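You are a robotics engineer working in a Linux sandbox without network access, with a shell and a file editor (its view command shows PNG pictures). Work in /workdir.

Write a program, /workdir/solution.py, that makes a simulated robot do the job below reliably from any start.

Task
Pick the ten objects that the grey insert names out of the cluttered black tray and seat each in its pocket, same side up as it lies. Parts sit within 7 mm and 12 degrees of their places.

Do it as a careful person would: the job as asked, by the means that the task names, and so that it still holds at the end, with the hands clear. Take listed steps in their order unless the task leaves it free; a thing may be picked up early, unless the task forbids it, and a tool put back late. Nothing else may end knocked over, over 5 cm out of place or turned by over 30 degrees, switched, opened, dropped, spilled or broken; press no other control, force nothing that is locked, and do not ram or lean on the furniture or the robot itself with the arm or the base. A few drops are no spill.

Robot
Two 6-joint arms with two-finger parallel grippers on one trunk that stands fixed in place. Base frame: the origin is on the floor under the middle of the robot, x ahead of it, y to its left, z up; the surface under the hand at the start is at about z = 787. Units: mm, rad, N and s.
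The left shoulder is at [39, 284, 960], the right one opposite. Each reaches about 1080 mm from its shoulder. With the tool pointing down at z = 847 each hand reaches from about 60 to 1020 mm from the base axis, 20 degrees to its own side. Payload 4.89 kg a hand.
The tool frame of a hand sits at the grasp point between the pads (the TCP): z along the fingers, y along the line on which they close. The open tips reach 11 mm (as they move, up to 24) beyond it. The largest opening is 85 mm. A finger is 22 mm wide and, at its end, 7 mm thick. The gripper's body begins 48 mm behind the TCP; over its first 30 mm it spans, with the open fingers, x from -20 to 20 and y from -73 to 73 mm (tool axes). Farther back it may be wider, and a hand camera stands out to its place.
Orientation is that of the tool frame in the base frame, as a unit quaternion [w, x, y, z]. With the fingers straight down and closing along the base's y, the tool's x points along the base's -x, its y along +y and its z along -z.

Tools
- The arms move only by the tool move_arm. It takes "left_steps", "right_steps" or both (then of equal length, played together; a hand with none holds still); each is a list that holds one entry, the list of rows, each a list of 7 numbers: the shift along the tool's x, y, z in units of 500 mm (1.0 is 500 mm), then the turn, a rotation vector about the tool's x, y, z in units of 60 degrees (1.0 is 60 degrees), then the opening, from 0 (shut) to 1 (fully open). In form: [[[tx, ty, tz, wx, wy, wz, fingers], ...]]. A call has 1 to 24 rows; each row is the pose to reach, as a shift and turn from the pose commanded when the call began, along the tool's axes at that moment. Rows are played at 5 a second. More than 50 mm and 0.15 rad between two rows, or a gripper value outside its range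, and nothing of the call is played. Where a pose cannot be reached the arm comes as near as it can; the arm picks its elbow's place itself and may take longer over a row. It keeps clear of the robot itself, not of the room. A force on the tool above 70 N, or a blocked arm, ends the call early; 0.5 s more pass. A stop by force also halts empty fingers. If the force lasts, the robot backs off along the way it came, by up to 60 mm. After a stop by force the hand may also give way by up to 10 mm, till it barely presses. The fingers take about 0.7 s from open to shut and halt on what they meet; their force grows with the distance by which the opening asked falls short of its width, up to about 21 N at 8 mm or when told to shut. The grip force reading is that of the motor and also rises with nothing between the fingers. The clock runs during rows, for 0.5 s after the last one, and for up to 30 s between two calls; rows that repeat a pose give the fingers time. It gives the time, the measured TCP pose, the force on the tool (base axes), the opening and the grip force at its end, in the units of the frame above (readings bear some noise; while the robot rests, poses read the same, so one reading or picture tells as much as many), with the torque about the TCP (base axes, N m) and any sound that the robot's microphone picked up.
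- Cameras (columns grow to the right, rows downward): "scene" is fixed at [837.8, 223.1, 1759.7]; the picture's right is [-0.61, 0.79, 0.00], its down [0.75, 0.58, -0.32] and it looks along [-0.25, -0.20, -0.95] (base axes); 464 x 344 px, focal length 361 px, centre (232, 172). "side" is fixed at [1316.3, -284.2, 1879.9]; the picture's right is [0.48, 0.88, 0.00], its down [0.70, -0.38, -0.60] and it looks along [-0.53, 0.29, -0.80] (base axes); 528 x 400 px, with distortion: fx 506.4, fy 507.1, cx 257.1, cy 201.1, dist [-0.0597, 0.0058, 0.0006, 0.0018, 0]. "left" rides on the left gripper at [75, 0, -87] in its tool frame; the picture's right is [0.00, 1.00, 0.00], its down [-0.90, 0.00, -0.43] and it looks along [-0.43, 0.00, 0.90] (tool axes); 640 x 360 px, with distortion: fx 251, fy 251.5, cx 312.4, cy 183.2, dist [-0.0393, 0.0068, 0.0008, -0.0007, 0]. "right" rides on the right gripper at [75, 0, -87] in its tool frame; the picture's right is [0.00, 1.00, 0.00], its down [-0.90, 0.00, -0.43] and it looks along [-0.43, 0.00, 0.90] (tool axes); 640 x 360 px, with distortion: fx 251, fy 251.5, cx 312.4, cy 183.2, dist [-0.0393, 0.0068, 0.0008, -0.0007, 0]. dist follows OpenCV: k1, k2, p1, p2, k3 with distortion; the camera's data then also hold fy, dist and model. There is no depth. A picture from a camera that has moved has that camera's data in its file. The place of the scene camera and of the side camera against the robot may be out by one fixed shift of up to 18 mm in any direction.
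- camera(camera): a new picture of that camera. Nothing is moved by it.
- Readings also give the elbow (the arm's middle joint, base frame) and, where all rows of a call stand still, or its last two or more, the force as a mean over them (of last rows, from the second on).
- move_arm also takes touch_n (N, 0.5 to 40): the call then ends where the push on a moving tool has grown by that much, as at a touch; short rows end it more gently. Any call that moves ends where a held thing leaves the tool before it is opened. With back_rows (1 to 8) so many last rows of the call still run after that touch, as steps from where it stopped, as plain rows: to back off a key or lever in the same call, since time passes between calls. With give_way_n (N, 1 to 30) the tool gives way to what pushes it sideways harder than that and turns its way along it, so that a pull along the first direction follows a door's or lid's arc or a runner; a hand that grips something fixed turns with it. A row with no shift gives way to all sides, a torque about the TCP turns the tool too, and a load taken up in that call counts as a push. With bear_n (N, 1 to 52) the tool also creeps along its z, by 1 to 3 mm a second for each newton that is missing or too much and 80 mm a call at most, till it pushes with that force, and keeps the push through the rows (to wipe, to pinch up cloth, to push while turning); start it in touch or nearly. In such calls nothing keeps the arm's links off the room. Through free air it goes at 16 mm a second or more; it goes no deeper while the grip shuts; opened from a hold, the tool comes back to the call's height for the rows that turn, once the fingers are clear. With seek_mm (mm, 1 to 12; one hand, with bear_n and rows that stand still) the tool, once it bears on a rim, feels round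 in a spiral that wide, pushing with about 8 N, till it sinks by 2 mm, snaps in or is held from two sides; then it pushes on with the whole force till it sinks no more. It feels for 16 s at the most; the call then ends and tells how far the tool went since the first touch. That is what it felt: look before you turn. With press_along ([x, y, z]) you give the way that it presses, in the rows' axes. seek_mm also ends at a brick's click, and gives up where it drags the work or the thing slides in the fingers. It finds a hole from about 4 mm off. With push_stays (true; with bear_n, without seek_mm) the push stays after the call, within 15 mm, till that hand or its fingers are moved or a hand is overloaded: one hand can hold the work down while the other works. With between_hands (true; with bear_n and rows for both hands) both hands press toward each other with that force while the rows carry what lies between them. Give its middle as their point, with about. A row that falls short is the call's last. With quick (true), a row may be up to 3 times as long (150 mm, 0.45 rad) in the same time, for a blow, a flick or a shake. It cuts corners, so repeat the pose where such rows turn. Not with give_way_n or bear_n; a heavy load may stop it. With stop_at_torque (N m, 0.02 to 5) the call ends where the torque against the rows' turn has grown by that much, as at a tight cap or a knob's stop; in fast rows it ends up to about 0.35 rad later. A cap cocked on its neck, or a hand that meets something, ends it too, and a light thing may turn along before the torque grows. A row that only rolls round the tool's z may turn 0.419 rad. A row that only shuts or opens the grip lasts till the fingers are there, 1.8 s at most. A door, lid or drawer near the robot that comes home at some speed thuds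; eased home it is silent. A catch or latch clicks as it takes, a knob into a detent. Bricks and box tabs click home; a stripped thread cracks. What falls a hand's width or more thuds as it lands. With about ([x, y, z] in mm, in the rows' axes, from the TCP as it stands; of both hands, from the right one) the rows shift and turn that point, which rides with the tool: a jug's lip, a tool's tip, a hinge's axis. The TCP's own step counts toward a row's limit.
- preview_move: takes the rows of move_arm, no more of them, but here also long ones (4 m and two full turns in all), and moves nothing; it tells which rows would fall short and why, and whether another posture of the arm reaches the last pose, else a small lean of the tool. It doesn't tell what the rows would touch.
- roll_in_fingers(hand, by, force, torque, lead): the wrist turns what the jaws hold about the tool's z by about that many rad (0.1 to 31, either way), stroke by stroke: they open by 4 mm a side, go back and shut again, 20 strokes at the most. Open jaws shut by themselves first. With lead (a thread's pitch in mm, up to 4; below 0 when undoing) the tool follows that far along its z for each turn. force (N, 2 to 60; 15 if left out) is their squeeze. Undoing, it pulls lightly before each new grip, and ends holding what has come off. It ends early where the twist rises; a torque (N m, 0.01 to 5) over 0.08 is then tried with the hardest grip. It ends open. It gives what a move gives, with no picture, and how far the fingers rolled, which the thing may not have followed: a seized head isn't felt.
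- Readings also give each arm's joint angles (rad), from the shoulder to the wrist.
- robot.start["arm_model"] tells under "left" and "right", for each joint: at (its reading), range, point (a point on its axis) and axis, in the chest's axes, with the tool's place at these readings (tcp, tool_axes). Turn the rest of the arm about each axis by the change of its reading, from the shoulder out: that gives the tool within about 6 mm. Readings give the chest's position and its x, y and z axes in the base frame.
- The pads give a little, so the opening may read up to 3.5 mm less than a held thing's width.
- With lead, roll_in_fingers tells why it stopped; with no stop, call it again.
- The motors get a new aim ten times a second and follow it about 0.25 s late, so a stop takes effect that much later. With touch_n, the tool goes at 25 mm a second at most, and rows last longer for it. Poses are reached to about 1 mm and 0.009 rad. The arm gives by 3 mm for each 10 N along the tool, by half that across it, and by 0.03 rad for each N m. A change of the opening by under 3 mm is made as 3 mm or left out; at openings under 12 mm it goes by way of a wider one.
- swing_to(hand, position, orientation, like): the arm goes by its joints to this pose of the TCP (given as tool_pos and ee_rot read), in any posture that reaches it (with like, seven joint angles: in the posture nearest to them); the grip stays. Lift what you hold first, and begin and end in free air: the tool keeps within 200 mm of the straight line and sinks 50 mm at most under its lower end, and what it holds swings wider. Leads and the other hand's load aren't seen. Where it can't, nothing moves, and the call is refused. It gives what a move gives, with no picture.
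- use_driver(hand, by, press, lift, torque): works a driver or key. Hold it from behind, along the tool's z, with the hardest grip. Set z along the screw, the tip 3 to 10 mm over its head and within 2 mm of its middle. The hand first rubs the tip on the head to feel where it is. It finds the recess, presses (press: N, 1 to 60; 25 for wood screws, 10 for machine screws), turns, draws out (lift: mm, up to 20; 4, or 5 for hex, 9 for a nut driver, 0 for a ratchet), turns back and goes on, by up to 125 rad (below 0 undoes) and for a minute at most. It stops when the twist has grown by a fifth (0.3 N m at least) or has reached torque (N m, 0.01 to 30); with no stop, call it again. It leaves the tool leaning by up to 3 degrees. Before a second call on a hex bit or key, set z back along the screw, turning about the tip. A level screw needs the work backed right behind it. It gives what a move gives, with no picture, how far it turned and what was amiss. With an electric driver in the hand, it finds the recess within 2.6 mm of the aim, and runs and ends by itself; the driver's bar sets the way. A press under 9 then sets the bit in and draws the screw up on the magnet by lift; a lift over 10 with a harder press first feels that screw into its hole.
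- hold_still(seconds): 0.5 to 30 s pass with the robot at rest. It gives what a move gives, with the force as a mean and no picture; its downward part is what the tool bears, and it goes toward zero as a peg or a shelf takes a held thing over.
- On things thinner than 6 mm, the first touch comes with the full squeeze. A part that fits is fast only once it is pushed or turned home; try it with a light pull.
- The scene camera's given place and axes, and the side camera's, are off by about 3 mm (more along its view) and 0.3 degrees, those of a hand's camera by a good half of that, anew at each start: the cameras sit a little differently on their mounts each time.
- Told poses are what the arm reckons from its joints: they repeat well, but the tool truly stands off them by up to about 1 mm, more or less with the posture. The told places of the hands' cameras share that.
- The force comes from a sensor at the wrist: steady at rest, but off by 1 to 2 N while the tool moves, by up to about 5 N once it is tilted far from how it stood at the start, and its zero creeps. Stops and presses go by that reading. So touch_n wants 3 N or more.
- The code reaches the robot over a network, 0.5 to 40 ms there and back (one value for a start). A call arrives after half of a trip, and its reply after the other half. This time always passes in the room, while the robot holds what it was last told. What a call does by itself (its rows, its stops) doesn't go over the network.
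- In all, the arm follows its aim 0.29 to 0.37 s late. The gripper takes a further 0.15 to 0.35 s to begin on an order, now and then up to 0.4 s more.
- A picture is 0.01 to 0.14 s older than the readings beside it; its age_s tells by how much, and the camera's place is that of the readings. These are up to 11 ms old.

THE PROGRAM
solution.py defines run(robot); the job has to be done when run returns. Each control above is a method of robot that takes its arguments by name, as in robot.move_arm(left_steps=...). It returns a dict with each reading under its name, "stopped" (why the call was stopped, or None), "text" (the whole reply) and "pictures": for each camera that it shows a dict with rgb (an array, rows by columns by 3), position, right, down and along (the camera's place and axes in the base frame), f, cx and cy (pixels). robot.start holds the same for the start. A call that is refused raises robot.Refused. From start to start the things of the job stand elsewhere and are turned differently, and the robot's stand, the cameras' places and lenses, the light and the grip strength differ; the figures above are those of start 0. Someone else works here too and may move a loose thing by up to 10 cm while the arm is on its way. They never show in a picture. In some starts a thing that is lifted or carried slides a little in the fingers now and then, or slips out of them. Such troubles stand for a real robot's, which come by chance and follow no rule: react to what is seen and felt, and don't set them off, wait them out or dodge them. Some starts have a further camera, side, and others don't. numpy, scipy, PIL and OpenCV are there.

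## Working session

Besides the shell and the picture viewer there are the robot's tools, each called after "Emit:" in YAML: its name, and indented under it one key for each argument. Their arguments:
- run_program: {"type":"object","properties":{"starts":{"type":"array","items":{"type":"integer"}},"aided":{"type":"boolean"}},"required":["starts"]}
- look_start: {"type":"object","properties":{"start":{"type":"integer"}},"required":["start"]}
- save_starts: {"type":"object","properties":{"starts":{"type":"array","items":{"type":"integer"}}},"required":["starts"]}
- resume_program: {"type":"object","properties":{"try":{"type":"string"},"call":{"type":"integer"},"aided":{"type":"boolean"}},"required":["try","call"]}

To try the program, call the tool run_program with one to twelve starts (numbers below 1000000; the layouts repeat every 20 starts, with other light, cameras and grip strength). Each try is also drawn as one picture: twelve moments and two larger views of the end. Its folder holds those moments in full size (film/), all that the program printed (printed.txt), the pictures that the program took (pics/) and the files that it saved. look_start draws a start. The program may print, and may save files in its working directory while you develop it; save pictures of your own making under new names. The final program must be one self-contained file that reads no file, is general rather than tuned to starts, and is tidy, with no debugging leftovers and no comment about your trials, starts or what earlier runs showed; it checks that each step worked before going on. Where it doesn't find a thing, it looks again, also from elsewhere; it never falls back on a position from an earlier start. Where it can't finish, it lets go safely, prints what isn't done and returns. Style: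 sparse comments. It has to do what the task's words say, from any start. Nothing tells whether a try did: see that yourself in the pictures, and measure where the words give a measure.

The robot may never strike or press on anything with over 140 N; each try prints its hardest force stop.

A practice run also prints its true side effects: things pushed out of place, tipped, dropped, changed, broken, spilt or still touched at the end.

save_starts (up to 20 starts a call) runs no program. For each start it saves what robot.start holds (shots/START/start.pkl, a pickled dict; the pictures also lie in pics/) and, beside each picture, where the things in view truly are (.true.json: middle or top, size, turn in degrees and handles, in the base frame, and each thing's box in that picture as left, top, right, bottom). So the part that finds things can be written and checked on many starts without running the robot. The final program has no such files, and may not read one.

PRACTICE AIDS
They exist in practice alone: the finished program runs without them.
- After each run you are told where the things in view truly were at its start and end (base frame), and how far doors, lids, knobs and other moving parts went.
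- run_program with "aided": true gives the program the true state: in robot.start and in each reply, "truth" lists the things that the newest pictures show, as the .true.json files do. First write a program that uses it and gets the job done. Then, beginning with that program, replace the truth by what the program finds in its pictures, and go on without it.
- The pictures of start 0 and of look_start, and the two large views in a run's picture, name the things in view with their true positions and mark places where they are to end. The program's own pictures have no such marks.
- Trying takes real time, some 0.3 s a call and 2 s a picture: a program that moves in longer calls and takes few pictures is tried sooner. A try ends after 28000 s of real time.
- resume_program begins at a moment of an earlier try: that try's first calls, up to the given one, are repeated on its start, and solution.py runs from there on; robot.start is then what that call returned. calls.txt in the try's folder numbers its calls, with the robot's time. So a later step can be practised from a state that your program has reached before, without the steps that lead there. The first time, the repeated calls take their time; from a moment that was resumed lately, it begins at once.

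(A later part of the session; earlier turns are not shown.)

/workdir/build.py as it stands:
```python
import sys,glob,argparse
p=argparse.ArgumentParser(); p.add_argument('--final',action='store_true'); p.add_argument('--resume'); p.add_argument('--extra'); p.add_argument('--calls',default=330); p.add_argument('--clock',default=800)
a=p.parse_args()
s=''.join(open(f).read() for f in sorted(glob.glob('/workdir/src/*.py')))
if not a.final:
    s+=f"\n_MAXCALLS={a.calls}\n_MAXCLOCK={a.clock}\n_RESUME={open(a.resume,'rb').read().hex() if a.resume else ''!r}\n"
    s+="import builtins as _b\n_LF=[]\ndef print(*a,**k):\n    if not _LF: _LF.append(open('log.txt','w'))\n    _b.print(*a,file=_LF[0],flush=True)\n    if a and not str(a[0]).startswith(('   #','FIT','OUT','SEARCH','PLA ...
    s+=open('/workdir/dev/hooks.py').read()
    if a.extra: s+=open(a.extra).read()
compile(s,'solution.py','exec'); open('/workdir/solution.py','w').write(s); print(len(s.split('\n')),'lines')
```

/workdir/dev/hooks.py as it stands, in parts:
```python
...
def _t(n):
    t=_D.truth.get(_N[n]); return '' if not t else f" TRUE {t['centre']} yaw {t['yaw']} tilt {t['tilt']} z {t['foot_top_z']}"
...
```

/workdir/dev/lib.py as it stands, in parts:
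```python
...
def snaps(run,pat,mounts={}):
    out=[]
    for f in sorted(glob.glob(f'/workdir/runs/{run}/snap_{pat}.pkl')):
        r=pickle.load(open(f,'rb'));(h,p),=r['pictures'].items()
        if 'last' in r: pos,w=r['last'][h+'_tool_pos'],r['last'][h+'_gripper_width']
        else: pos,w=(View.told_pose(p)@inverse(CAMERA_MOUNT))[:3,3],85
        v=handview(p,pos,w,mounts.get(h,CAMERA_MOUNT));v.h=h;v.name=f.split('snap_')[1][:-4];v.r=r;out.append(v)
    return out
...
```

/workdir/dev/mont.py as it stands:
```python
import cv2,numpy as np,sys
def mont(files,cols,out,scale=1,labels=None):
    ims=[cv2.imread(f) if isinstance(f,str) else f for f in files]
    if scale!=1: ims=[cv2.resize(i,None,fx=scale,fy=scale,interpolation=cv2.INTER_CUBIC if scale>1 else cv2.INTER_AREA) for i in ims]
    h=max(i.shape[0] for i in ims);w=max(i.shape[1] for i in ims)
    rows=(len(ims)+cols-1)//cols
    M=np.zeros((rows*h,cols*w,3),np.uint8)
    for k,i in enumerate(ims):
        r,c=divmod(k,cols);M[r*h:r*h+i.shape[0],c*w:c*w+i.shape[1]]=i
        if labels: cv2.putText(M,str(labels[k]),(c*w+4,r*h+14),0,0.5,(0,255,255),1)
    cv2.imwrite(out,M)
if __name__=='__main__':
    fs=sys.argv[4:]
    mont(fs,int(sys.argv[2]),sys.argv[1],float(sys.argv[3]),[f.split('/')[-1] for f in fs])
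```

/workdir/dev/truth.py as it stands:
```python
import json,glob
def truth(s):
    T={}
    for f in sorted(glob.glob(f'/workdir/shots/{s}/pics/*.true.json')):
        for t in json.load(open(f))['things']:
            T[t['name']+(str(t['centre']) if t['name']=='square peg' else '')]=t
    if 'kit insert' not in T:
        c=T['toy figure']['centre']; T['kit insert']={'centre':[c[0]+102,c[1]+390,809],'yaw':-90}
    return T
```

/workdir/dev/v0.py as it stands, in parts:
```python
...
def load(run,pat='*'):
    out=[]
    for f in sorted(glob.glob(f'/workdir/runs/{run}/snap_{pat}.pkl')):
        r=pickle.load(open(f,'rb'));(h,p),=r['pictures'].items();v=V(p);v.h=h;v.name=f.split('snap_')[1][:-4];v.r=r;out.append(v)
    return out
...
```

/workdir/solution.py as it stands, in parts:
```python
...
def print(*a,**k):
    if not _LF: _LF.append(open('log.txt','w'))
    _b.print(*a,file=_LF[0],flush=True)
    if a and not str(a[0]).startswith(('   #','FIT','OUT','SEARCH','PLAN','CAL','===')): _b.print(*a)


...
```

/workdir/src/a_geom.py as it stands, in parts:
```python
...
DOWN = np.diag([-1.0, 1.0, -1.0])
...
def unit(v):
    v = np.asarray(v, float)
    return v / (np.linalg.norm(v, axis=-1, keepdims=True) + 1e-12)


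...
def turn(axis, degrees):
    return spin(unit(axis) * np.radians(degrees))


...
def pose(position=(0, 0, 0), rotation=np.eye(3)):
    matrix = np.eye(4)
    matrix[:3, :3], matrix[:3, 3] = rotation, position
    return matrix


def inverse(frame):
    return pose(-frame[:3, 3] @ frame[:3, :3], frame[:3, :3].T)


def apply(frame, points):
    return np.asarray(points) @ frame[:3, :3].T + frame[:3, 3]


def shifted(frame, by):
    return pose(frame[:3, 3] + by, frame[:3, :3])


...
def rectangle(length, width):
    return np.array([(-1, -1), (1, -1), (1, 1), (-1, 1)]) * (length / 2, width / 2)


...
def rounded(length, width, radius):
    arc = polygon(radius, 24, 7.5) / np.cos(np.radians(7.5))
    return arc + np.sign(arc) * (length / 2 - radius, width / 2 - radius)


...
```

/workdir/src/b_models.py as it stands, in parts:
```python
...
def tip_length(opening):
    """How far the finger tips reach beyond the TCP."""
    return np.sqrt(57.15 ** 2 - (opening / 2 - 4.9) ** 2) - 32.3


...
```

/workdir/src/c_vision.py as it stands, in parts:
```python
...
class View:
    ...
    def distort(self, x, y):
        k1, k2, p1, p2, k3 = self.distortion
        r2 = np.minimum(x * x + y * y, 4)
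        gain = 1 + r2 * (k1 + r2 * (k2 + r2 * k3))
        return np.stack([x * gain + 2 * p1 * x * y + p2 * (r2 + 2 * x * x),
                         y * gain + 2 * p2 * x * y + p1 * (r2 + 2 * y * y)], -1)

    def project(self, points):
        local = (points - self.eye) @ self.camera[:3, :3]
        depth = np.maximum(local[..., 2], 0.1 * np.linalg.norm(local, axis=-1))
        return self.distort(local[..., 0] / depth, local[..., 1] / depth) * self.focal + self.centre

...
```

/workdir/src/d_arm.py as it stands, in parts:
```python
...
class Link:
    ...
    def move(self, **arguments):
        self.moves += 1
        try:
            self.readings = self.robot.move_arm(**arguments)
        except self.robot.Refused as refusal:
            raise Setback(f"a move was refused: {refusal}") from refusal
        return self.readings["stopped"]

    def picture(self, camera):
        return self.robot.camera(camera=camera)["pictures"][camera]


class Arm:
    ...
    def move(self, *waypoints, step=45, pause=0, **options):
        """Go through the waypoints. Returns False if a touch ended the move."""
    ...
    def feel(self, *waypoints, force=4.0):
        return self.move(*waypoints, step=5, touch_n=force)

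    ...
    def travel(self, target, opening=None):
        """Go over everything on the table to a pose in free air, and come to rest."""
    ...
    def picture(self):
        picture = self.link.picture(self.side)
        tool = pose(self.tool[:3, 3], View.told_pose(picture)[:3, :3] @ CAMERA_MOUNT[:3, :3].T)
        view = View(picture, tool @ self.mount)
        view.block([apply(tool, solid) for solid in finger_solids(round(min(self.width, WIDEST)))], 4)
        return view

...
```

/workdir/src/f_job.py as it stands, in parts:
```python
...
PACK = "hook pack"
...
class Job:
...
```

Emit:
resume_program:
  try: "008_start9"
  call: 125
  aided: true

```text
start 9: the program ran to its end; ended at 282 s after 23 calls; force stops 0; side effects: none; picture: runs/009_start9/film.png
truly, at the start (base frame, mm): toy figure middle [688.0, -120.0, 824.0], turned -93.0 degrees; printed step block middle [667.0, -200.0, 840.0], turned -94.0 degrees; wall hook pack middle [790.0, -206.0, 821.0], turned -119.0 degrees; pipe connector middle [787.0, -275.0, 828.0], turned -90.0 degrees; self-inking stamp middle [661.0, -251.0, 821.0], turned 89.0 degrees; round tape measure middle [738.0, -164.0, 815.0], turned -90.0 degrees; hex prism middle [667.0, 31.0, 820.0], turned 0.0 degrees; spool middle [667.0, -32.0, 821.0], turned -90.0 degrees; cross block middle [626.0, 0.0, 818.0], turned -90.0 degrees; printed statuette middle [853.0, 39.0, 846.0], turned -90.0 degrees; square peg middle [530.0, 402.0, 822.0], turned -78.0 degrees; stamp grip middle [675.0, -252.0, 820.0], slid to -0.0 (shut 0.0, open 11.0); square peg middle [455.0, 406.0, 822.0], turned -84.0 degrees; square peg middle [380.0, 410.0, 822.0], turned -90.0 degrees; kit insert middle [790.0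, 270.0, 809.0], turned -90.0 degrees; magnet pack middle [773.0, -51.0, 809.0], turned -70.0 degrees
truly, at the end (base frame, mm): toy figure middle [678.0, 197.0, 827.0], turned -91.0 degrees; printed step block middle [660.0, 310.0, 843.0], turned -90.0 degrees; wall hook pack middle [812.0, 352.0, 824.0], turned -92.0 degrees; pipe connector middle [787.0, -275.0, 828.0], turned -90.0 degrees; self-inking stamp middle [815.0, 172.0, 824.0], turned 90.0 degrees; round tape measure middle [794.0, 259.0, 818.0], turned -91.0 degrees; hex prism middle [870.0, 262.0, 823.0], turned -31.0 degrees; spool middle [941.0, 361.0, 824.0], turned -91.0 degrees; cross block middle [941.0, 279.0, 821.0], turned -90.0 degrees; printed statuette middle [940.0, 172.0, 849.0], turned -90.0 degrees; kit insert middle [790.0, 270.0, 809.0], turned -90.0 degrees; stamp grip middle [830.0, 172.0, 823.0], slid to -0.0 (shut 0.0, open 11.0); empty blister middle [945.0, 78.0, 840.0], turned -90.0 degrees; pipe elbow middle [1008.0, 38.0, 833.0], turned -142.0 degrees; square peg middle [530.0, 402.0, 822.0], turned -78.0 degrees; felt sample tile middle [662.0, 559.0, 791.0], turned -84.0 degrees
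truly, parts that move: stamp grip slides from 0 (shut) to 11 (open) mm: -0 at the start, -0 to -0 on the way, -0 at the end
real 211s calls 23
```

```bash
cd /workdir && cut -c1-220 runs/009_start9/log.txt; cd dev; python - <<'E'
from lib import *
vs=snaps('009_start9','*')
ims=[cv2.resize(v.rgb[:,:,::-1].astype(np.uint8),None,fx=1.3,fy=1.3) for v in vs]
print(len(ims))
while len(ims)%2: ims.append(ims[0]*0)
cv2.imwrite('../view/a.png',np.vstack([np.hstack(ims[i:i+2]) for i in range(0,len(ims),2)]))
E
```

```text
   #1 241s l travel<look n12 [778.9, -176.3, 956.3] w85.3 g0.1 F[1.3, 1.1, 0.4] 
   #PIC 2  TRUE [790.0, -206.0, 821.0] yaw -119.0 tilt 0 z [803.0, 838.0]
FIT refind hook pack v[2] s0.54 at [ 791.  -205.4  820.8] [ -0.  -0. -29.] d[ 0.7  1.9  0.   0.  -0.   0.1] TRUE [790.0, -206.0, 821.0] yaw -119.0 tilt 0 z [803.0, 838.0]
   #3 247s l travel<transfer_pack n24 [726.4, -162.8, 934.6] w36.5 g0.0 F[2.0, 2.2, 0.7] 
   #4 251s l feel<transfer_pack n20 [753.8, -178.1, 850.2] w36.5 g0.0 F[1.7, 2.4, 0.9] 
   #5 253s l set_opening<transfer_pack n3 [754.3, -178.2, 854.7] w15.9 g23.8 F[2.9, 1.8, 7.5] 
   #6 255s l transfer_pack<_CUSTOM n7 [724.0, -162.1, 864.2] w11.9 g23.6 F[4.0, 0.3, 6.3] 
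   #7 258s l transfer_pack<_CUSTOM n8 [725.9, -163.1, 991.1] w0.9 g16.5 F[2.3, 2.3, -0.3] 
   #8 261s l travel<transfer_pack n14 [789.4, 359.8, 997.5] w0.9 g16.8 F[2.2, 1.9, -0.5] 
   #PIC 9  TRUE [825.0, 353.0, 950.0] yaw -90.0 tilt 36 z [903.0, 996.0]
   #10 262s l transfer_pack<_CUSTOM n3 [791.6, 359.0, 931.9] w0.9 g16.1 F[3.2, 2.6, -0.7] 
   #11 265s l feel<transfer_pack n9 [791.5, 359.3, 890.5] w0.9 g16.0 F[2.6, 2.7, -1.1] 
   #PIC 12  TRUE [827.0, 352.0, 843.0] yaw -90.0 tilt 36 z [795.0, 890.0]
   #13 267s l set_opening<transfer_pack n3 [791.4, 359.3, 890.5] w36.0 g0.0 F[2.5, 2.8, -0.8] 
   #14 270s l feel<transfer_pack n9 [776.6, 358.9, 852.9] w36.0 g0.0 F[2.5, 2.4, -0.4] 
   #PIC 15  TRUE [812.0, 352.0, 825.0] yaw -91.0 tilt 3 z [805.0, 846.0]
   #16 271s l transfer_pack<_CUSTOM n5 [744.5, 359.4, 884.2] w36.0 g0.1 F[2.1, 2.2, 0.0] 
   #17 273s l travel<look n3 [744.5, 359.4, 934.9] w36.0 g0.1 F[2.5, 2.5, -1.2] 
   #18 278s l travel<look n23 [863.4, 351.3, 956.4] w84.7 g0.1 F[0.2, 0.4, -0.2] 
   #PIC 19  TRUE [812.0, 352.0, 824.0] yaw -92.0 tilt 0 z [806.0, 841.0]
FIT check hook pack v[19] s1.00 at [812.4 351.5 827.5] [-0.  -0.1 -1.6] d[-9.  -2.5  3.5  0.  -0.  -1.7] TRUE [812.0, 352.0, 824.0] yaw -92.0 tilt 0 z [806.0, 841.0]
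   #20 280s l travel<look n5 [860.5, 398.5, 975.7] w84.7 g0.1 F[0.9, 0.5, -0.5] 
   #PIC 21  TRUE [812.0, 352.0, 824.0] yaw -92.0 tilt 0 z [806.0, 841.0]
   #22 282s l travel<look n7 [837.8, 307.5, 979.7] w84.7 g0.1 F[1.0, 0.6, -1.1] 
   #PIC 23  TRUE [812.0, 352.0, 824.0] yaw -92.0 tilt 0 z [806.0, 841.0]
SEARCH hook pack v[21, 23] s0.74 [822.3 356.8 808.8   2.1  -0.9  -1.7] 0.2s TRUE [812.0, 352.0, 824.0] yaw -92.0 tilt 0 z [806.0, 841.0]
real 211s calls 23
7
```

View /workdir/view/a.png

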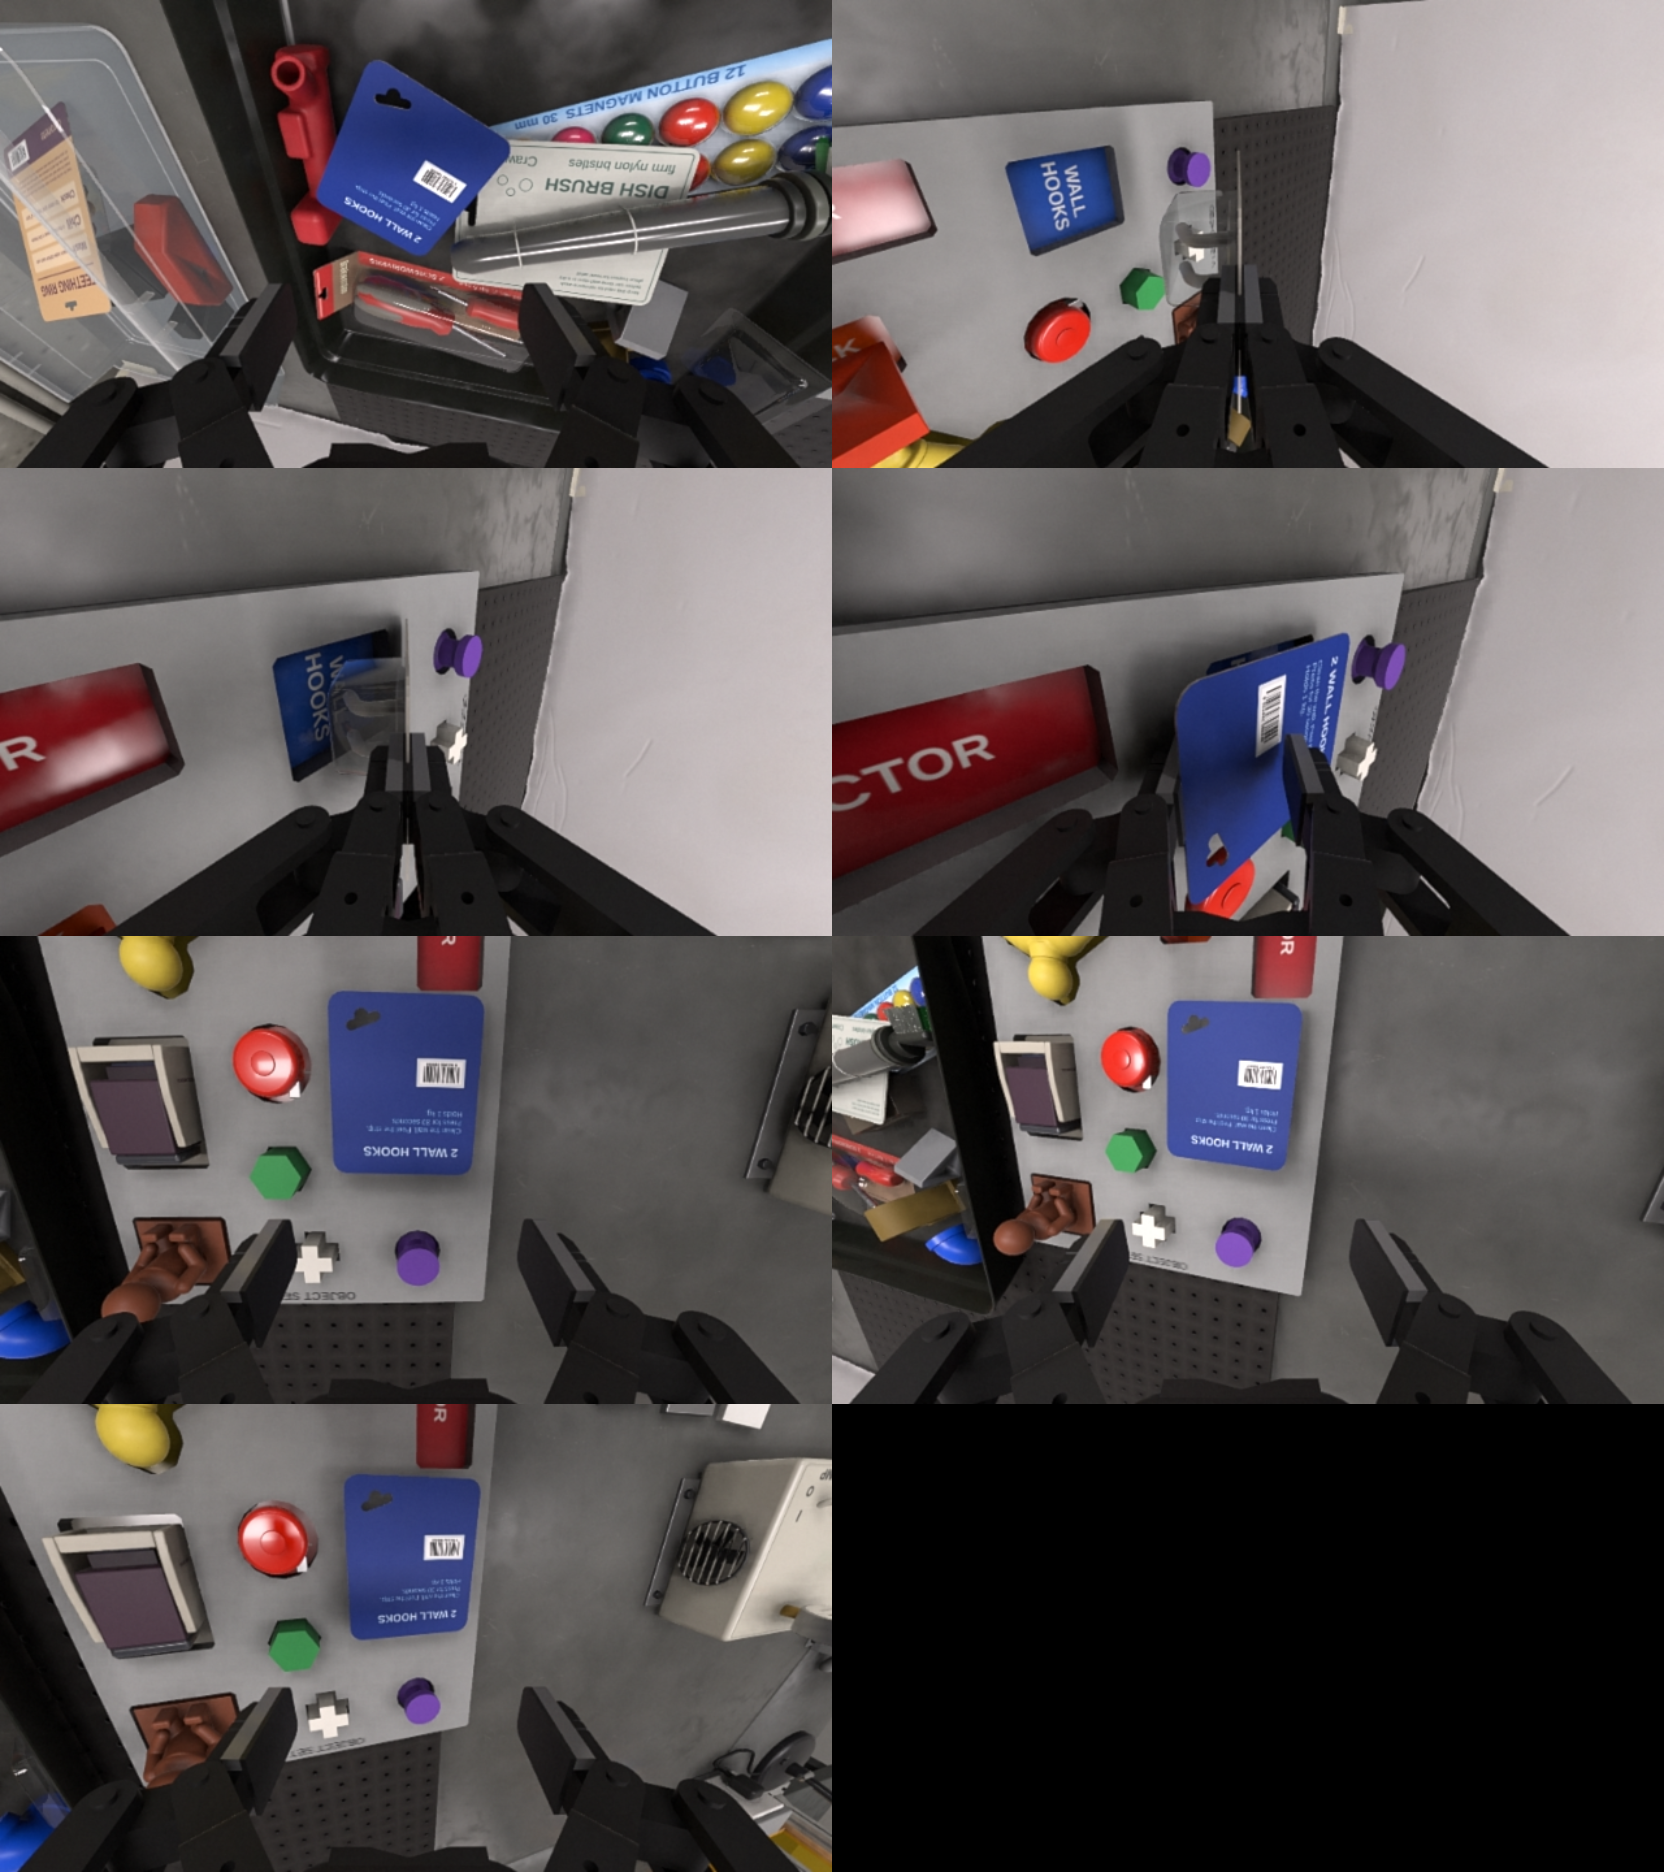

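```bash
cd /workdir/dev; python - <<'E'
from lib import *
import pickle
m=pickle.load(open('../runs/009_start9/snap_009.pkl','rb'))['mount']
vs=snaps('009_start9','0[01][92]',{'left':m})
ims=[]
for v in vs:
    if v.name not in('009','012'): continue
    t={t['name']:t for t in v.r['truth']}['wall hook pack']; print(v.name,t)
    T=v.tool; print('centre in tool',apply(inverse(T),t['centre']))
    k=5
    im=cv2.resize((255*(v.rgb[:,:,::-1]/255)**.8).astype(np.uint8),None,fx=k,fy=k,interpolation=cv2.INTER_CUBIC)
    ims.append(im[100*k:260*k,230*k:350*k])
cv2.imwrite('../view/a.png',np.hstack(ims))
E
```

```text
009 {'name': 'wall hook pack', 'centre': [825.0, 353.0, 950.0], 'size': [92.0, 110.0, 36.0], 'yaw': -90.0, 'tilt': 36, 'foot_top_z': [903.0, 996.0]}
centre in tool [ -6.97 -17.7   56.64]
012 {'name': 'wall hook pack', 'centre': [827.0, 352.0, 843.0], 'size': [92.0, 110.0, 36.0], 'yaw': -90.0, 'tilt': 36, 'foot_top_z': [795.0, 890.0]}
centre in tool [ -7.17 -17.38  56.71]
```

View /workdir/view/a.png

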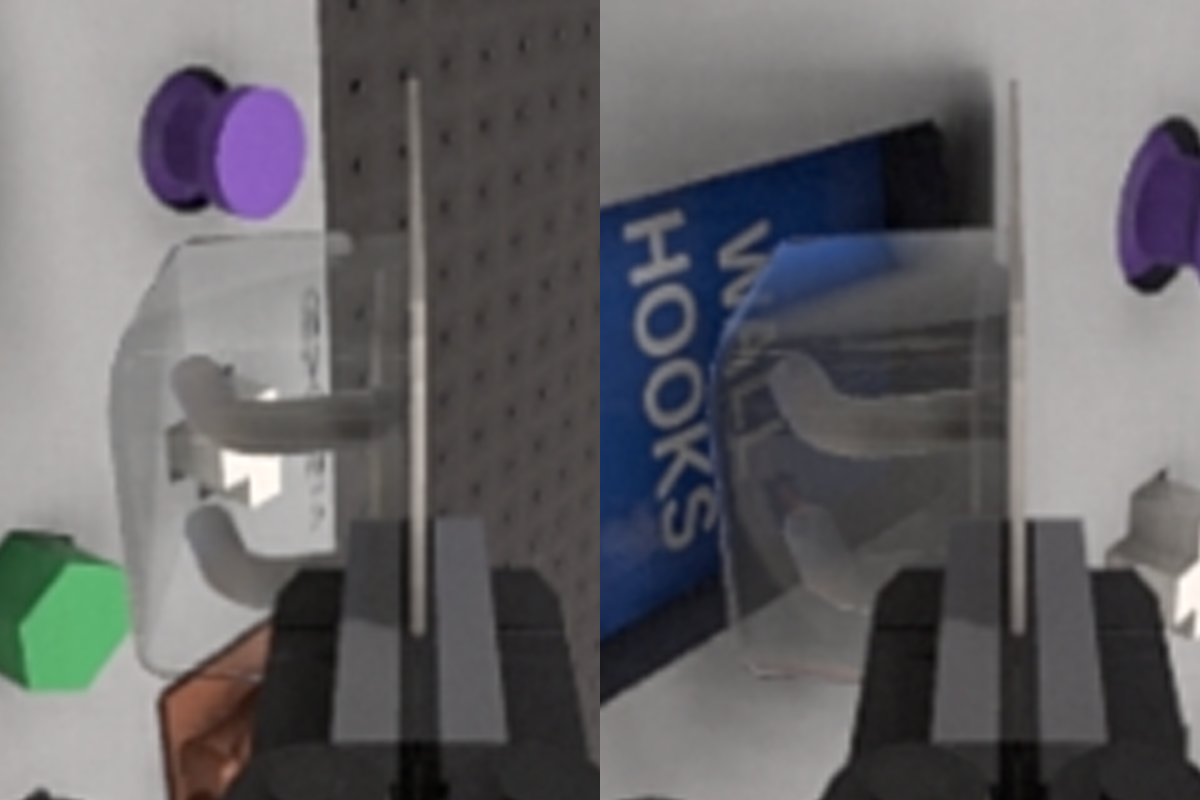

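```bash
cd /workdir/dev; python - <<'E'
from lib import *
import pickle
m=pickle.load(open('../runs/009_start9/snap_009.pkl','rb'))['mount']
v,=snaps('009_start9','009',{'left':m})
T=v.tool
def cast(px,y):
    p=(np.array(px)+.5)/5-.5+(230,100)
    told=ray=(p-v.centre)/v.focal
    for _ in range(5): ray=ray+told-v.distort(*ray)
    r=m[:3,:3]@(*ray,1); e=m[:3,3]
    return e+r*(y-e[1])/r[1]
c=np.array([-7.1,-17.5,56.7])
for px in [(190,238),(175,250),(115,360),(108,400),(138,655),(160,675)]:
    q=cast(px,-35); print(px,q,'rel card centre (len,width)',(q-c)[[2,0]])
# draw boxes
k=5;ims=[]
for off,size in (((15,5.5),(71,59)),((15,5.5),(64,52))):
    im=cv2.resize((255*(v.rgb[:,:,::-1]/255)**.8).astype(np.uint8),None,fx=k,fy=k,interpolation=cv2.INTER_CUBIC)
    for y in (0,-35):
        P=np.array([(c[0]+off[1]+b,y,c[2]+off[0]+a) for a,b in rectangle(*size)])
        u=((v.project(apply(T,P))+.5)*k-.5).astype(np.int32); cv2.polylines(im,[u],True,(0,255,255))
    P=np.array([(c[0]+b,0,c[2]+a) for a,b in rounded(110,92,9)])
    for u in ((v.project(apply(T,P))+.5)*k-.5).astype(int): cv2.circle(im,tuple(u.tolist()),2,(0,0,255))
    ims.append(im[100*k:260*k,230*k:350*k])
cv2.imwrite('../view/a.png',np.hstack(ims))
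E
ls /workdir/start0/pics /workdir; 
```

```text
(190, 238) [ 15.68 -35.    98.18] rel card centre (len,width) [41.48 22.78]
(175, 250) [ 17.78 -35.    85.69] rel card centre (len,width) [28.99 24.88]
(115, 360) [ 17.62 -35.    45.08] rel card centre (len,width) [-11.62  24.72]
(108, 400) [ 14.83 -35.    40.03] rel card centre (len,width) [-16.67  21.93]
(138, 655) [-20.27 -35.    39.86] rel card centre (len,width) [-16.84 -13.17]
(160, 675) [-30.85 -35.    49.77] rel card centre (len,width) [ -6.93 -23.75]
/workdir:
build.py
dev
pics
runs
shots
solution.py
src
start0
view

/workdir/start0/pics:
000_left.json
000_left.png
000_right.json
000_right.png
000_scene.json
000_scene.png
000_side.json
000_side.png
```

View /workdir/view/a.png

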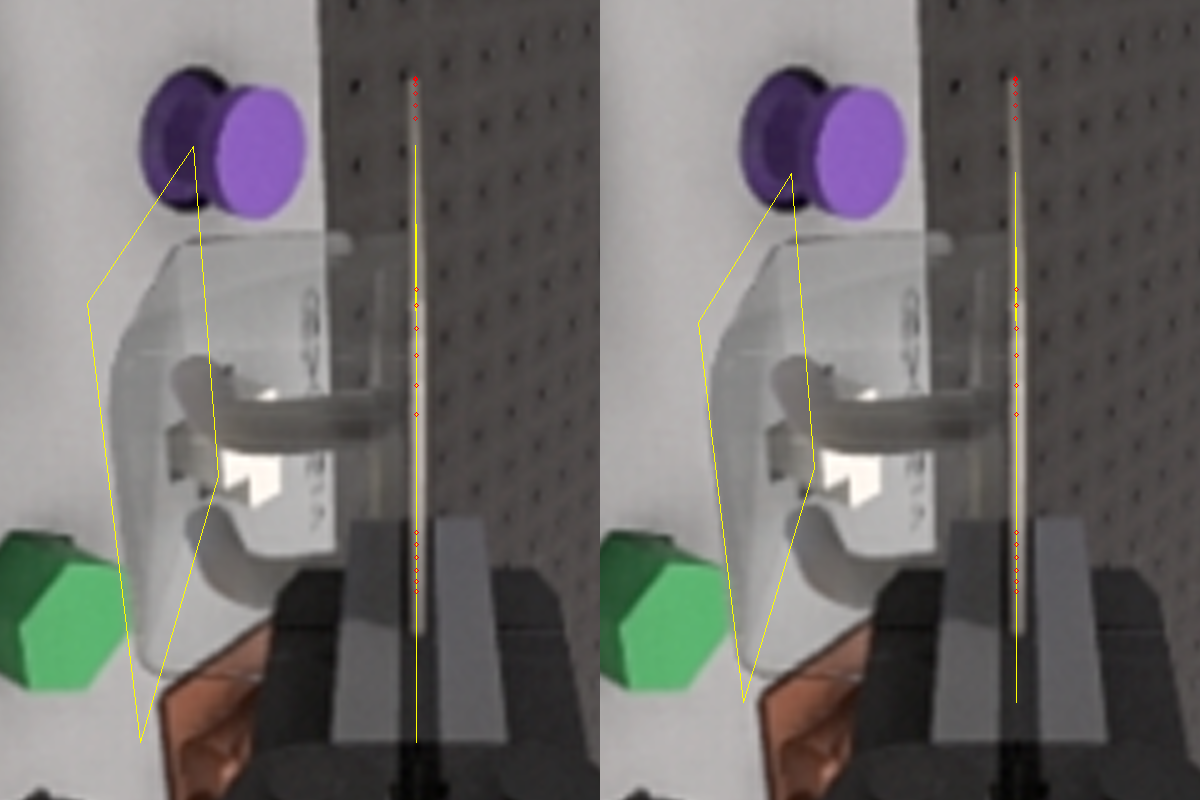

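```bash
cd /workdir; ls runs/009_start9/film; python -c "
import cv2
im=cv2.imread('runs/009_start9/film.png');print(im.shape)"
```

```text
00_0s.png
01_22s.png
02_50s.png
03_67s.png
04_84s.png
05_104s.png
06_128s.png
07_150s.png
08_176s.png
09_211s.png
10_251s.png
11_282s.png
(1000, 1280, 3)
```

View /workdir/runs/009_start9/film.png

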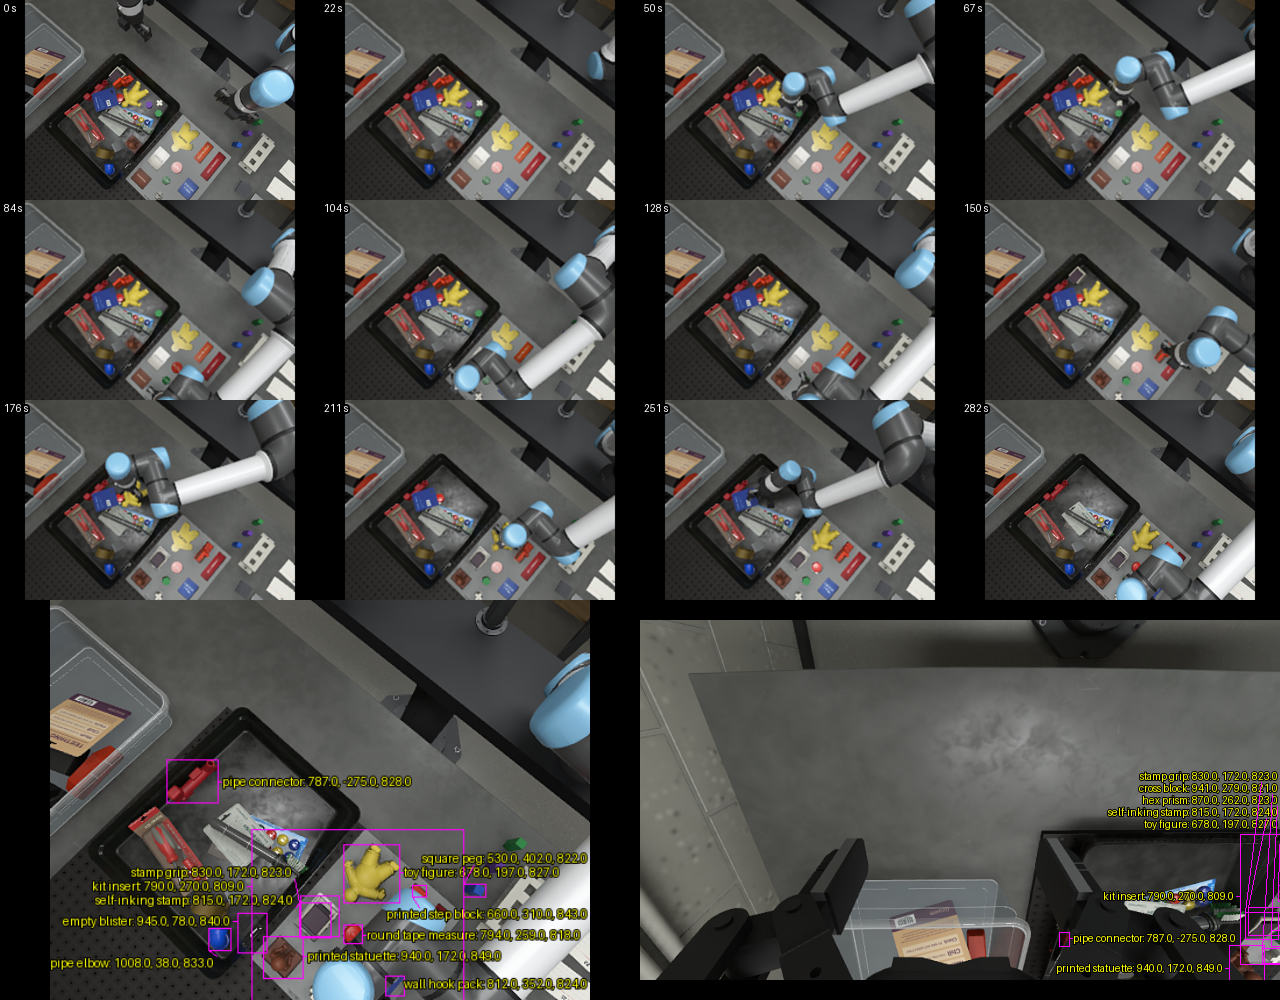

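```bash
cd /workdir && cat > dev/ed.py <<'E'
def sub(f,a,b):
    f='/workdir/'+f; s=open(f).read(); assert s.count(a)==1,(f,a,s.count(a)); open(f,'w').write(s.replace(a,b))
def between(f,a,b,new):
    f='/workdir/'+f; s=open(f).read(); i=s.index(a); j=s.index(b,i) if b else len(s); open(f,'w').write(s[:i]+new+s[j:])
E
cat > dev/x3.py <<'E'
def _CUSTOM(robot):
    job=Job(robot); arm=job.arms[0]; sc=job.scene
    def pic():
        v=arm.picture(); print('   #PIC',v.n,_t(PACK)); return v
    tool=pose((826,352,841+tip_length(30)),DOWN)
    arm.travel(shifted(tool,60*Z),30); pic()
    print(arm.feel(shifted(tool,12*Z),shifted(tool,-6*Z))); pic()
    z=arm.tool[2,3]
    for x,y in ((830,360),(845,360),(830,360),(812,360),(826,360),(826,373),(826,360),(826,350)):
        arm.move(pose((x,y,arm.tool[2,3]),DOWN),step=2,bear_n=5); pic()
    arm.move(shifted(arm.tool,60*Z),step=25); pic()
E
python build.py --extra dev/x3.py --resume runs/009_start9/state_023.pkl --calls 60 --clock 200; tail -3 runs/009_start9/calls.txt | cut -c1-200
```

```text
1572 lines
146 279.8 s camera
147 281.9 s move_arm
148 282.0 s camera
```

Emit:
resume_program:
  try: "009_start9"
  call: 148
  aided: true

```text
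start 9: the program ran to its end; ended at 307 s after 22 calls; force stops 0; side effects: none; picture: runs/010_start9/film.png
truly, at the start (base frame, mm): toy figure middle [688.0, -120.0, 824.0], turned -93.0 degrees; printed step block middle [667.0, -200.0, 840.0], turned -94.0 degrees; wall hook pack middle [790.0, -206.0, 821.0], turned -119.0 degrees; pipe connector middle [787.0, -275.0, 828.0], turned -90.0 degrees; self-inking stamp middle [661.0, -251.0, 821.0], turned 89.0 degrees; round tape measure middle [738.0, -164.0, 815.0], turned -90.0 degrees; hex prism middle [667.0, 31.0, 820.0], turned 0.0 degrees; spool middle [667.0, -32.0, 821.0], turned -90.0 degrees; cross block middle [626.0, 0.0, 818.0], turned -90.0 degrees; printed statuette middle [853.0, 39.0, 846.0], turned -90.0 degrees; square peg middle [530.0, 402.0, 822.0], turned -78.0 degrees; stamp grip middle [675.0, -252.0, 820.0], slid to -0.0 (shut 0.0, open 11.0); square peg middle [455.0, 406.0, 822.0], turned -84.0 degrees; square peg middle [380.0, 410.0, 822.0], turned -90.0 degrees; kit insert middle [790.0, 270.0, 809.0], turned -90.0 degrees; magnet pack middle [773.0, -51.0, 809.0], turned -70.0 degrees
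truly, at the end (base frame, mm): toy figure middle [678.0, 197.0, 827.0], turned -91.0 degrees; printed step block middle [660.0, 310.0, 843.0], turned -90.0 degrees; wall hook pack middle [813.0, 351.0, 824.0], turned -92.0 degrees; pipe connector middle [787.0, -275.0, 828.0], turned -90.0 degrees; self-inking stamp middle [815.0, 172.0, 824.0], turned 90.0 degrees; round tape measure middle [795.0, 259.0, 818.0], turned -91.0 degrees; hex prism middle [870.0, 262.0, 823.0], turned -31.0 degrees; spool middle [941.0, 361.0, 824.0], turned -91.0 degrees; cross block middle [941.0, 279.0, 821.0], turned -90.0 degrees; printed statuette middle [940.0, 172.0, 849.0], turned -90.0 degrees; kit insert middle [790.0, 270.0, 809.0], turned -90.0 degrees; stamp grip middle [830.0, 172.0, 823.0], slid to -0.0 (shut 0.0, open 11.0); felt sample tile middle [662.0, 559.0, 791.0], turned -84.0 degrees; empty blister middle [945.0, 78.0, 840.0], turned -90.0 degrees; square peg middle [530.0, 402.0, 822.0], turned -78.0 degrees; aluminium sample tile middle [666.0, 637.0, 791.0], turned -89.0 degrees
truly, parts that move: stamp grip slides from 0 (shut) to 11 (open) mm: -0 at the start, -0 to -0 on the way, -0 at the end
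False
real 76s calls 22
```

```bash
cd /workdir && cut -c1-260 runs/010_start9/log.txt
```

```text
   #1 284s l travel<_CUSTOM n5 [826.3, 352.2, 925.2] w29.6 g0.1 F[0.4, 0.2, -0.3] 
   #PIC 2  TRUE [812.0, 352.0, 824.0] yaw -92.0 tilt 0 z [806.0, 841.0]
   #3 287s l feel<_CUSTOM n14 [825.7, 351.7, 865.0] w29.6 g0.0 F[0.5, -0.3, 1.1] stopped in row 14 (left hand): TOUCH; the commanded pose now lies on the row's line, as far along as the tool 
False
   #PIC 4  TRUE [812.0, 352.0, 824.0] yaw -92.0 tilt 0 z [806.0, 841.0]
   #5 289s l _CUSTOM<run n5 [829.4, 359.1, 864.7] w30.4 g1.2 F[-0.2, -3.4, 6.1] 
   #PIC 6  TRUE [812.0, 353.0, 824.0] yaw -92.0 tilt 0 z [806.0, 841.0]
   #7 291s l _CUSTOM<run n8 [844.8, 361.6, 866.7] w29.9 g0.8 F[-2.1, -1.2, 6.6] 
   #PIC 8  TRUE [816.0, 353.0, 828.0] yaw -92.0 tilt 10 z [801.0, 855.0]
   #9 294s l _CUSTOM<run n8 [831.7, 359.9, 864.5] w29.9 g0.1 F[4.5, 0.3, 6.4] 
   #PIC 10  TRUE [812.0, 353.0, 823.0] yaw -91.0 tilt 0 z [806.0, 841.0]
   #11 297s l _CUSTOM<run n10 [811.6, 359.4, 864.7] w29.9 g0.0 F[4.0, -0.1, 4.5] 
   #PIC 12  TRUE [812.0, 353.0, 824.0] yaw -92.0 tilt 0 z [806.0, 841.0]
   #13 299s l _CUSTOM<run n8 [824.6, 360.3, 864.7] w29.9 g0.7 F[-3.7, 0.0, 4.8] 
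   #PIC 14  TRUE [813.0, 353.0, 824.0] yaw -92.0 tilt 0 z [806.0, 842.0]
   #15 301s l _CUSTOM<run n7 [826.3, 371.0, 864.6] w30.4 g1.6 F[-0.1, -2.9, 4.9] 
   #PIC 16  TRUE [813.0, 354.0, 824.0] yaw -91.0 tilt 1 z [805.0, 842.0]
   #17 303s l _CUSTOM<run n6 [826.6, 364.2, 864.5] w30.4 g1.4 F[0.9, 3.7, 5.5] 
   #PIC 18  TRUE [813.0, 353.0, 823.0] yaw -91.0 tilt 0 z [806.0, 841.0]
   #19 305s l _CUSTOM<run n8 [826.5, 349.5, 864.6] w29.9 g1.5 F[1.3, 4.2, 5.5] 
   #PIC 20  TRUE [813.0, 351.0, 824.0] yaw -92.0 tilt 0 z [805.0, 842.0]
   #21 307s l _CUSTOM<run n3 [826.1, 348.0, 922.1] w29.6 g0.1 F[0.9, 0.4, -0.3] 
   #PIC 22  TRUE [813.0, 351.0, 824.0] yaw -92.0 tilt 0 z [806.0, 841.0]
real 76s calls 22
```

```bash
cd /workdir && cat > dev/x3.py <<'E'
def _CUSTOM(robot):
    job=Job(robot); arm=job.arms[0]; sc=job.scene
    def pic():
        v=arm.picture(); print('   #PIC',v.n,_t(PACK)); return v
    z=835+tip_length(0)
    for a,b,yaw in (((826,292),(826,317),0),((826,430),(826,413),0),((742,360),(742,780),90),((900,360),(900,870),90)):
        R=turn(Z,yaw)@DOWN
        arm.travel(pose((*a,z+70),R),0)
        arm.feel(pose((*a,z+20),R),pose((*a,z),R),pose((*b,z),R),force=3)
        pic()
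        arm.move(shifted(arm.tool,np.r_[4*unit(np.subtract(a,b)),0]),shifted(arm.tool,np.r_[4*unit(np.subtract(a,b)),70]),step=25); pic()
E
python build.py --extra dev/x3.py --resume runs/009_start9/state_023.pkl --calls 60 --clock 200
```

```text
1572 lines
```

Emit:
resume_program:
  try: "009_start9"
  call: 148
  aided: true

```text
start 9: the program ran to its end; ended at 346 s after 26 calls; force stops 0; side effects: none; picture: runs/011_start9/film.png
truly, at the start (base frame, mm): toy figure middle [688.0, -120.0, 824.0], turned -93.0 degrees; printed step block middle [667.0, -200.0, 840.0], turned -94.0 degrees; wall hook pack middle [790.0, -206.0, 821.0], turned -119.0 degrees; pipe connector middle [787.0, -275.0, 828.0], turned -90.0 degrees; self-inking stamp middle [661.0, -251.0, 821.0], turned 89.0 degrees; round tape measure middle [738.0, -164.0, 815.0], turned -90.0 degrees; hex prism middle [667.0, 31.0, 820.0], turned 0.0 degrees; spool middle [667.0, -32.0, 821.0], turned -90.0 degrees; cross block middle [626.0, 0.0, 818.0], turned -90.0 degrees; printed statuette middle [853.0, 39.0, 846.0], turned -90.0 degrees; square peg middle [530.0, 402.0, 822.0], turned -78.0 degrees; stamp grip middle [675.0, -252.0, 820.0], slid to -0.0 (shut 0.0, open 11.0); square peg middle [455.0, 406.0, 822.0], turned -84.0 degrees; square peg middle [380.0, 410.0, 822.0], turned -90.0 degrees; kit insert middle [790.0, 270.0, 809.0], turned -90.0 degrees; magnet pack middle [773.0, -51.0, 809.0], turned -70.0 degrees
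truly, at the end (base frame, mm): toy figure middle [678.0, 197.0, 827.0], turned -91.0 degrees; printed step block middle [660.0, 310.0, 843.0], turned -90.0 degrees; wall hook pack middle [812.0, 361.0, 824.0], turned -90.0 degrees; pipe connector middle [787.0, -275.0, 828.0], turned -90.0 degrees; self-inking stamp middle [815.0, 172.0, 824.0], turned 90.0 degrees; round tape measure middle [794.0, 259.0, 818.0], turned -91.0 degrees; hex prism middle [870.0, 262.0, 823.0], turned -31.0 degrees; spool middle [941.0, 361.0, 824.0], turned -91.0 degrees; cross block middle [941.0, 279.0, 821.0], turned -90.0 degrees; printed statuette middle [940.0, 172.0, 849.0], turned -90.0 degrees; acrylic sample tile middle [670.0, 715.0, 791.0], turned -94.0 degrees; aluminium sample tile middle [666.0, 637.0, 791.0], turned -89.0 degrees; felt sample tile middle [662.0, 559.0, 791.0], turned -84.0 degrees; trial card middle [550.0, 700.0, 788.0], turned -86.0 degrees; kit insert middle [790.0, 270.0, 809.0], turned -90.0 degrees
truly, parts that move: stamp grip slides from 0 (shut) to 11 (open) mm: -0 at the start, -0 to -0 on the way, -0 at the end
real 51s calls 26
```

```bash
cd /workdir && cut -c1-160 runs/011_start9/log.txt
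```

```text
   #1 284s l travel<_CUSTOM n5 [826.1, 292.1, 929.3] w0.0 g19.7 F[0.8, 0.5, -0.7] 
   #2 289s l feel<_CUSTOM n21 [825.9, 311.7, 859.6] w0.0 g19.5 F[0.9, 0.3, -0.1] stopped in row 21 (left hand): TOUCH; the commanded pose now lies on the row's 
   #PIC 3  TRUE [812.0, 364.0, 824.0] yaw -90.0 tilt 1 z [806.0, 842.0]
   #4 290s l _CUSTOM<run n4 [825.8, 307.4, 929.5] w0.0 g19.2 F[1.0, 0.3, -1.6] 
   #PIC 5  TRUE [812.0, 364.0, 824.0] yaw -90.0 tilt 0 z [806.0, 841.0]
   #6 292s l travel<_CUSTOM n5 [826.0, 430.8, 930.0] w0.0 g19.6 F[1.4, -0.4, 0.0] 
   #7 297s l feel<_CUSTOM n20 [825.7, 413.1, 860.2] w0.0 g19.4 F[1.2, 0.4, 0.0] 
   #PIC 8  TRUE [812.0, 361.0, 824.0] yaw -90.0 tilt 0 z [806.0, 841.0]
   #9 298s l _CUSTOM<run n4 [826.2, 416.6, 929.2] w0.0 g19.7 F[0.9, 0.2, -1.1] 
   #PIC 10  TRUE [812.0, 361.0, 824.0] yaw -90.0 tilt 0 z [806.0, 841.0]
   #11 302s l travel<_CUSTOM n16 [741.8, 359.8, 930.1] w0.0 g19.6 F[0.8, -0.1, -1.1] 
   #12 308s l feel<_CUSTOM n24 [742.0, 399.8, 858.9] w0.0 g19.2 F[0.5, -0.3, 0.2] 
   #13 313s l feel<_CUSTOM n24 [742.2, 517.6, 860.3] w0.0 g19.8 F[0.1, 0.3, -1.0] 
   #14 319s l feel<_CUSTOM n24 [742.5, 636.7, 858.7] w0.0 g19.3 F[0.7, 0.7, -0.1] 
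   #15 321s l feel<_CUSTOM n24 [742.2, 668.9, 859.0] w0.0 g19.4 F[0.9, -2.0, 0.5] stopped in row 9 (left hand): TOUCH; the commanded pose now lies on the row's 
   #PIC 16  TRUE [812.0, 361.0, 824.0] yaw -90.0 tilt 0 z [806.0, 841.0]
   #17 323s l _CUSTOM<run n4 [742.0, 665.4, 929.2] w0.0 g19.8 F[0.4, 0.3, -0.5] 
   #PIC 18  TRUE [812.0, 361.0, 824.0] yaw -90.0 tilt 0 z [806.0, 841.0]
   #19 326s l travel<_CUSTOM n10 [899.0, 359.3, 931.0] w0.0 g19.2 F[-0.1, 1.0, -0.3] 
   #20 331s l feel<_CUSTOM n24 [900.6, 399.7, 860.3] w0.0 g19.4 F[0.9, 0.0, -0.8] 
   #21 336s l feel<_CUSTOM n24 [900.2, 518.6, 859.7] w0.0 g19.7 F[0.6, -0.5, -0.2] 
   #22 342s l feel<_CUSTOM n24 [900.1, 637.2, 859.6] w0.0 g19.7 F[0.0, -0.2, 0.0] 
   #23 344s l feel<_CUSTOM n24 [900.0, 668.8, 859.6] w0.0 g19.4 F[1.5, -2.4, -0.2] stopped in row 9 (left hand): TOUCH; the commanded pose now lies on the row's
   #PIC 24  TRUE [812.0, 361.0, 824.0] yaw -90.0 tilt 0 z [806.0, 841.0]
   #25 346s l _CUSTOM<run n4 [900.0, 664.7, 929.8] w0.0 g19.3 F[0.4, -0.2, -0.5] 
   #PIC 26  TRUE [812.0, 361.0, 824.0] yaw -90.0 tilt 0 z [806.0, 841.0]
real 51s calls 26
```

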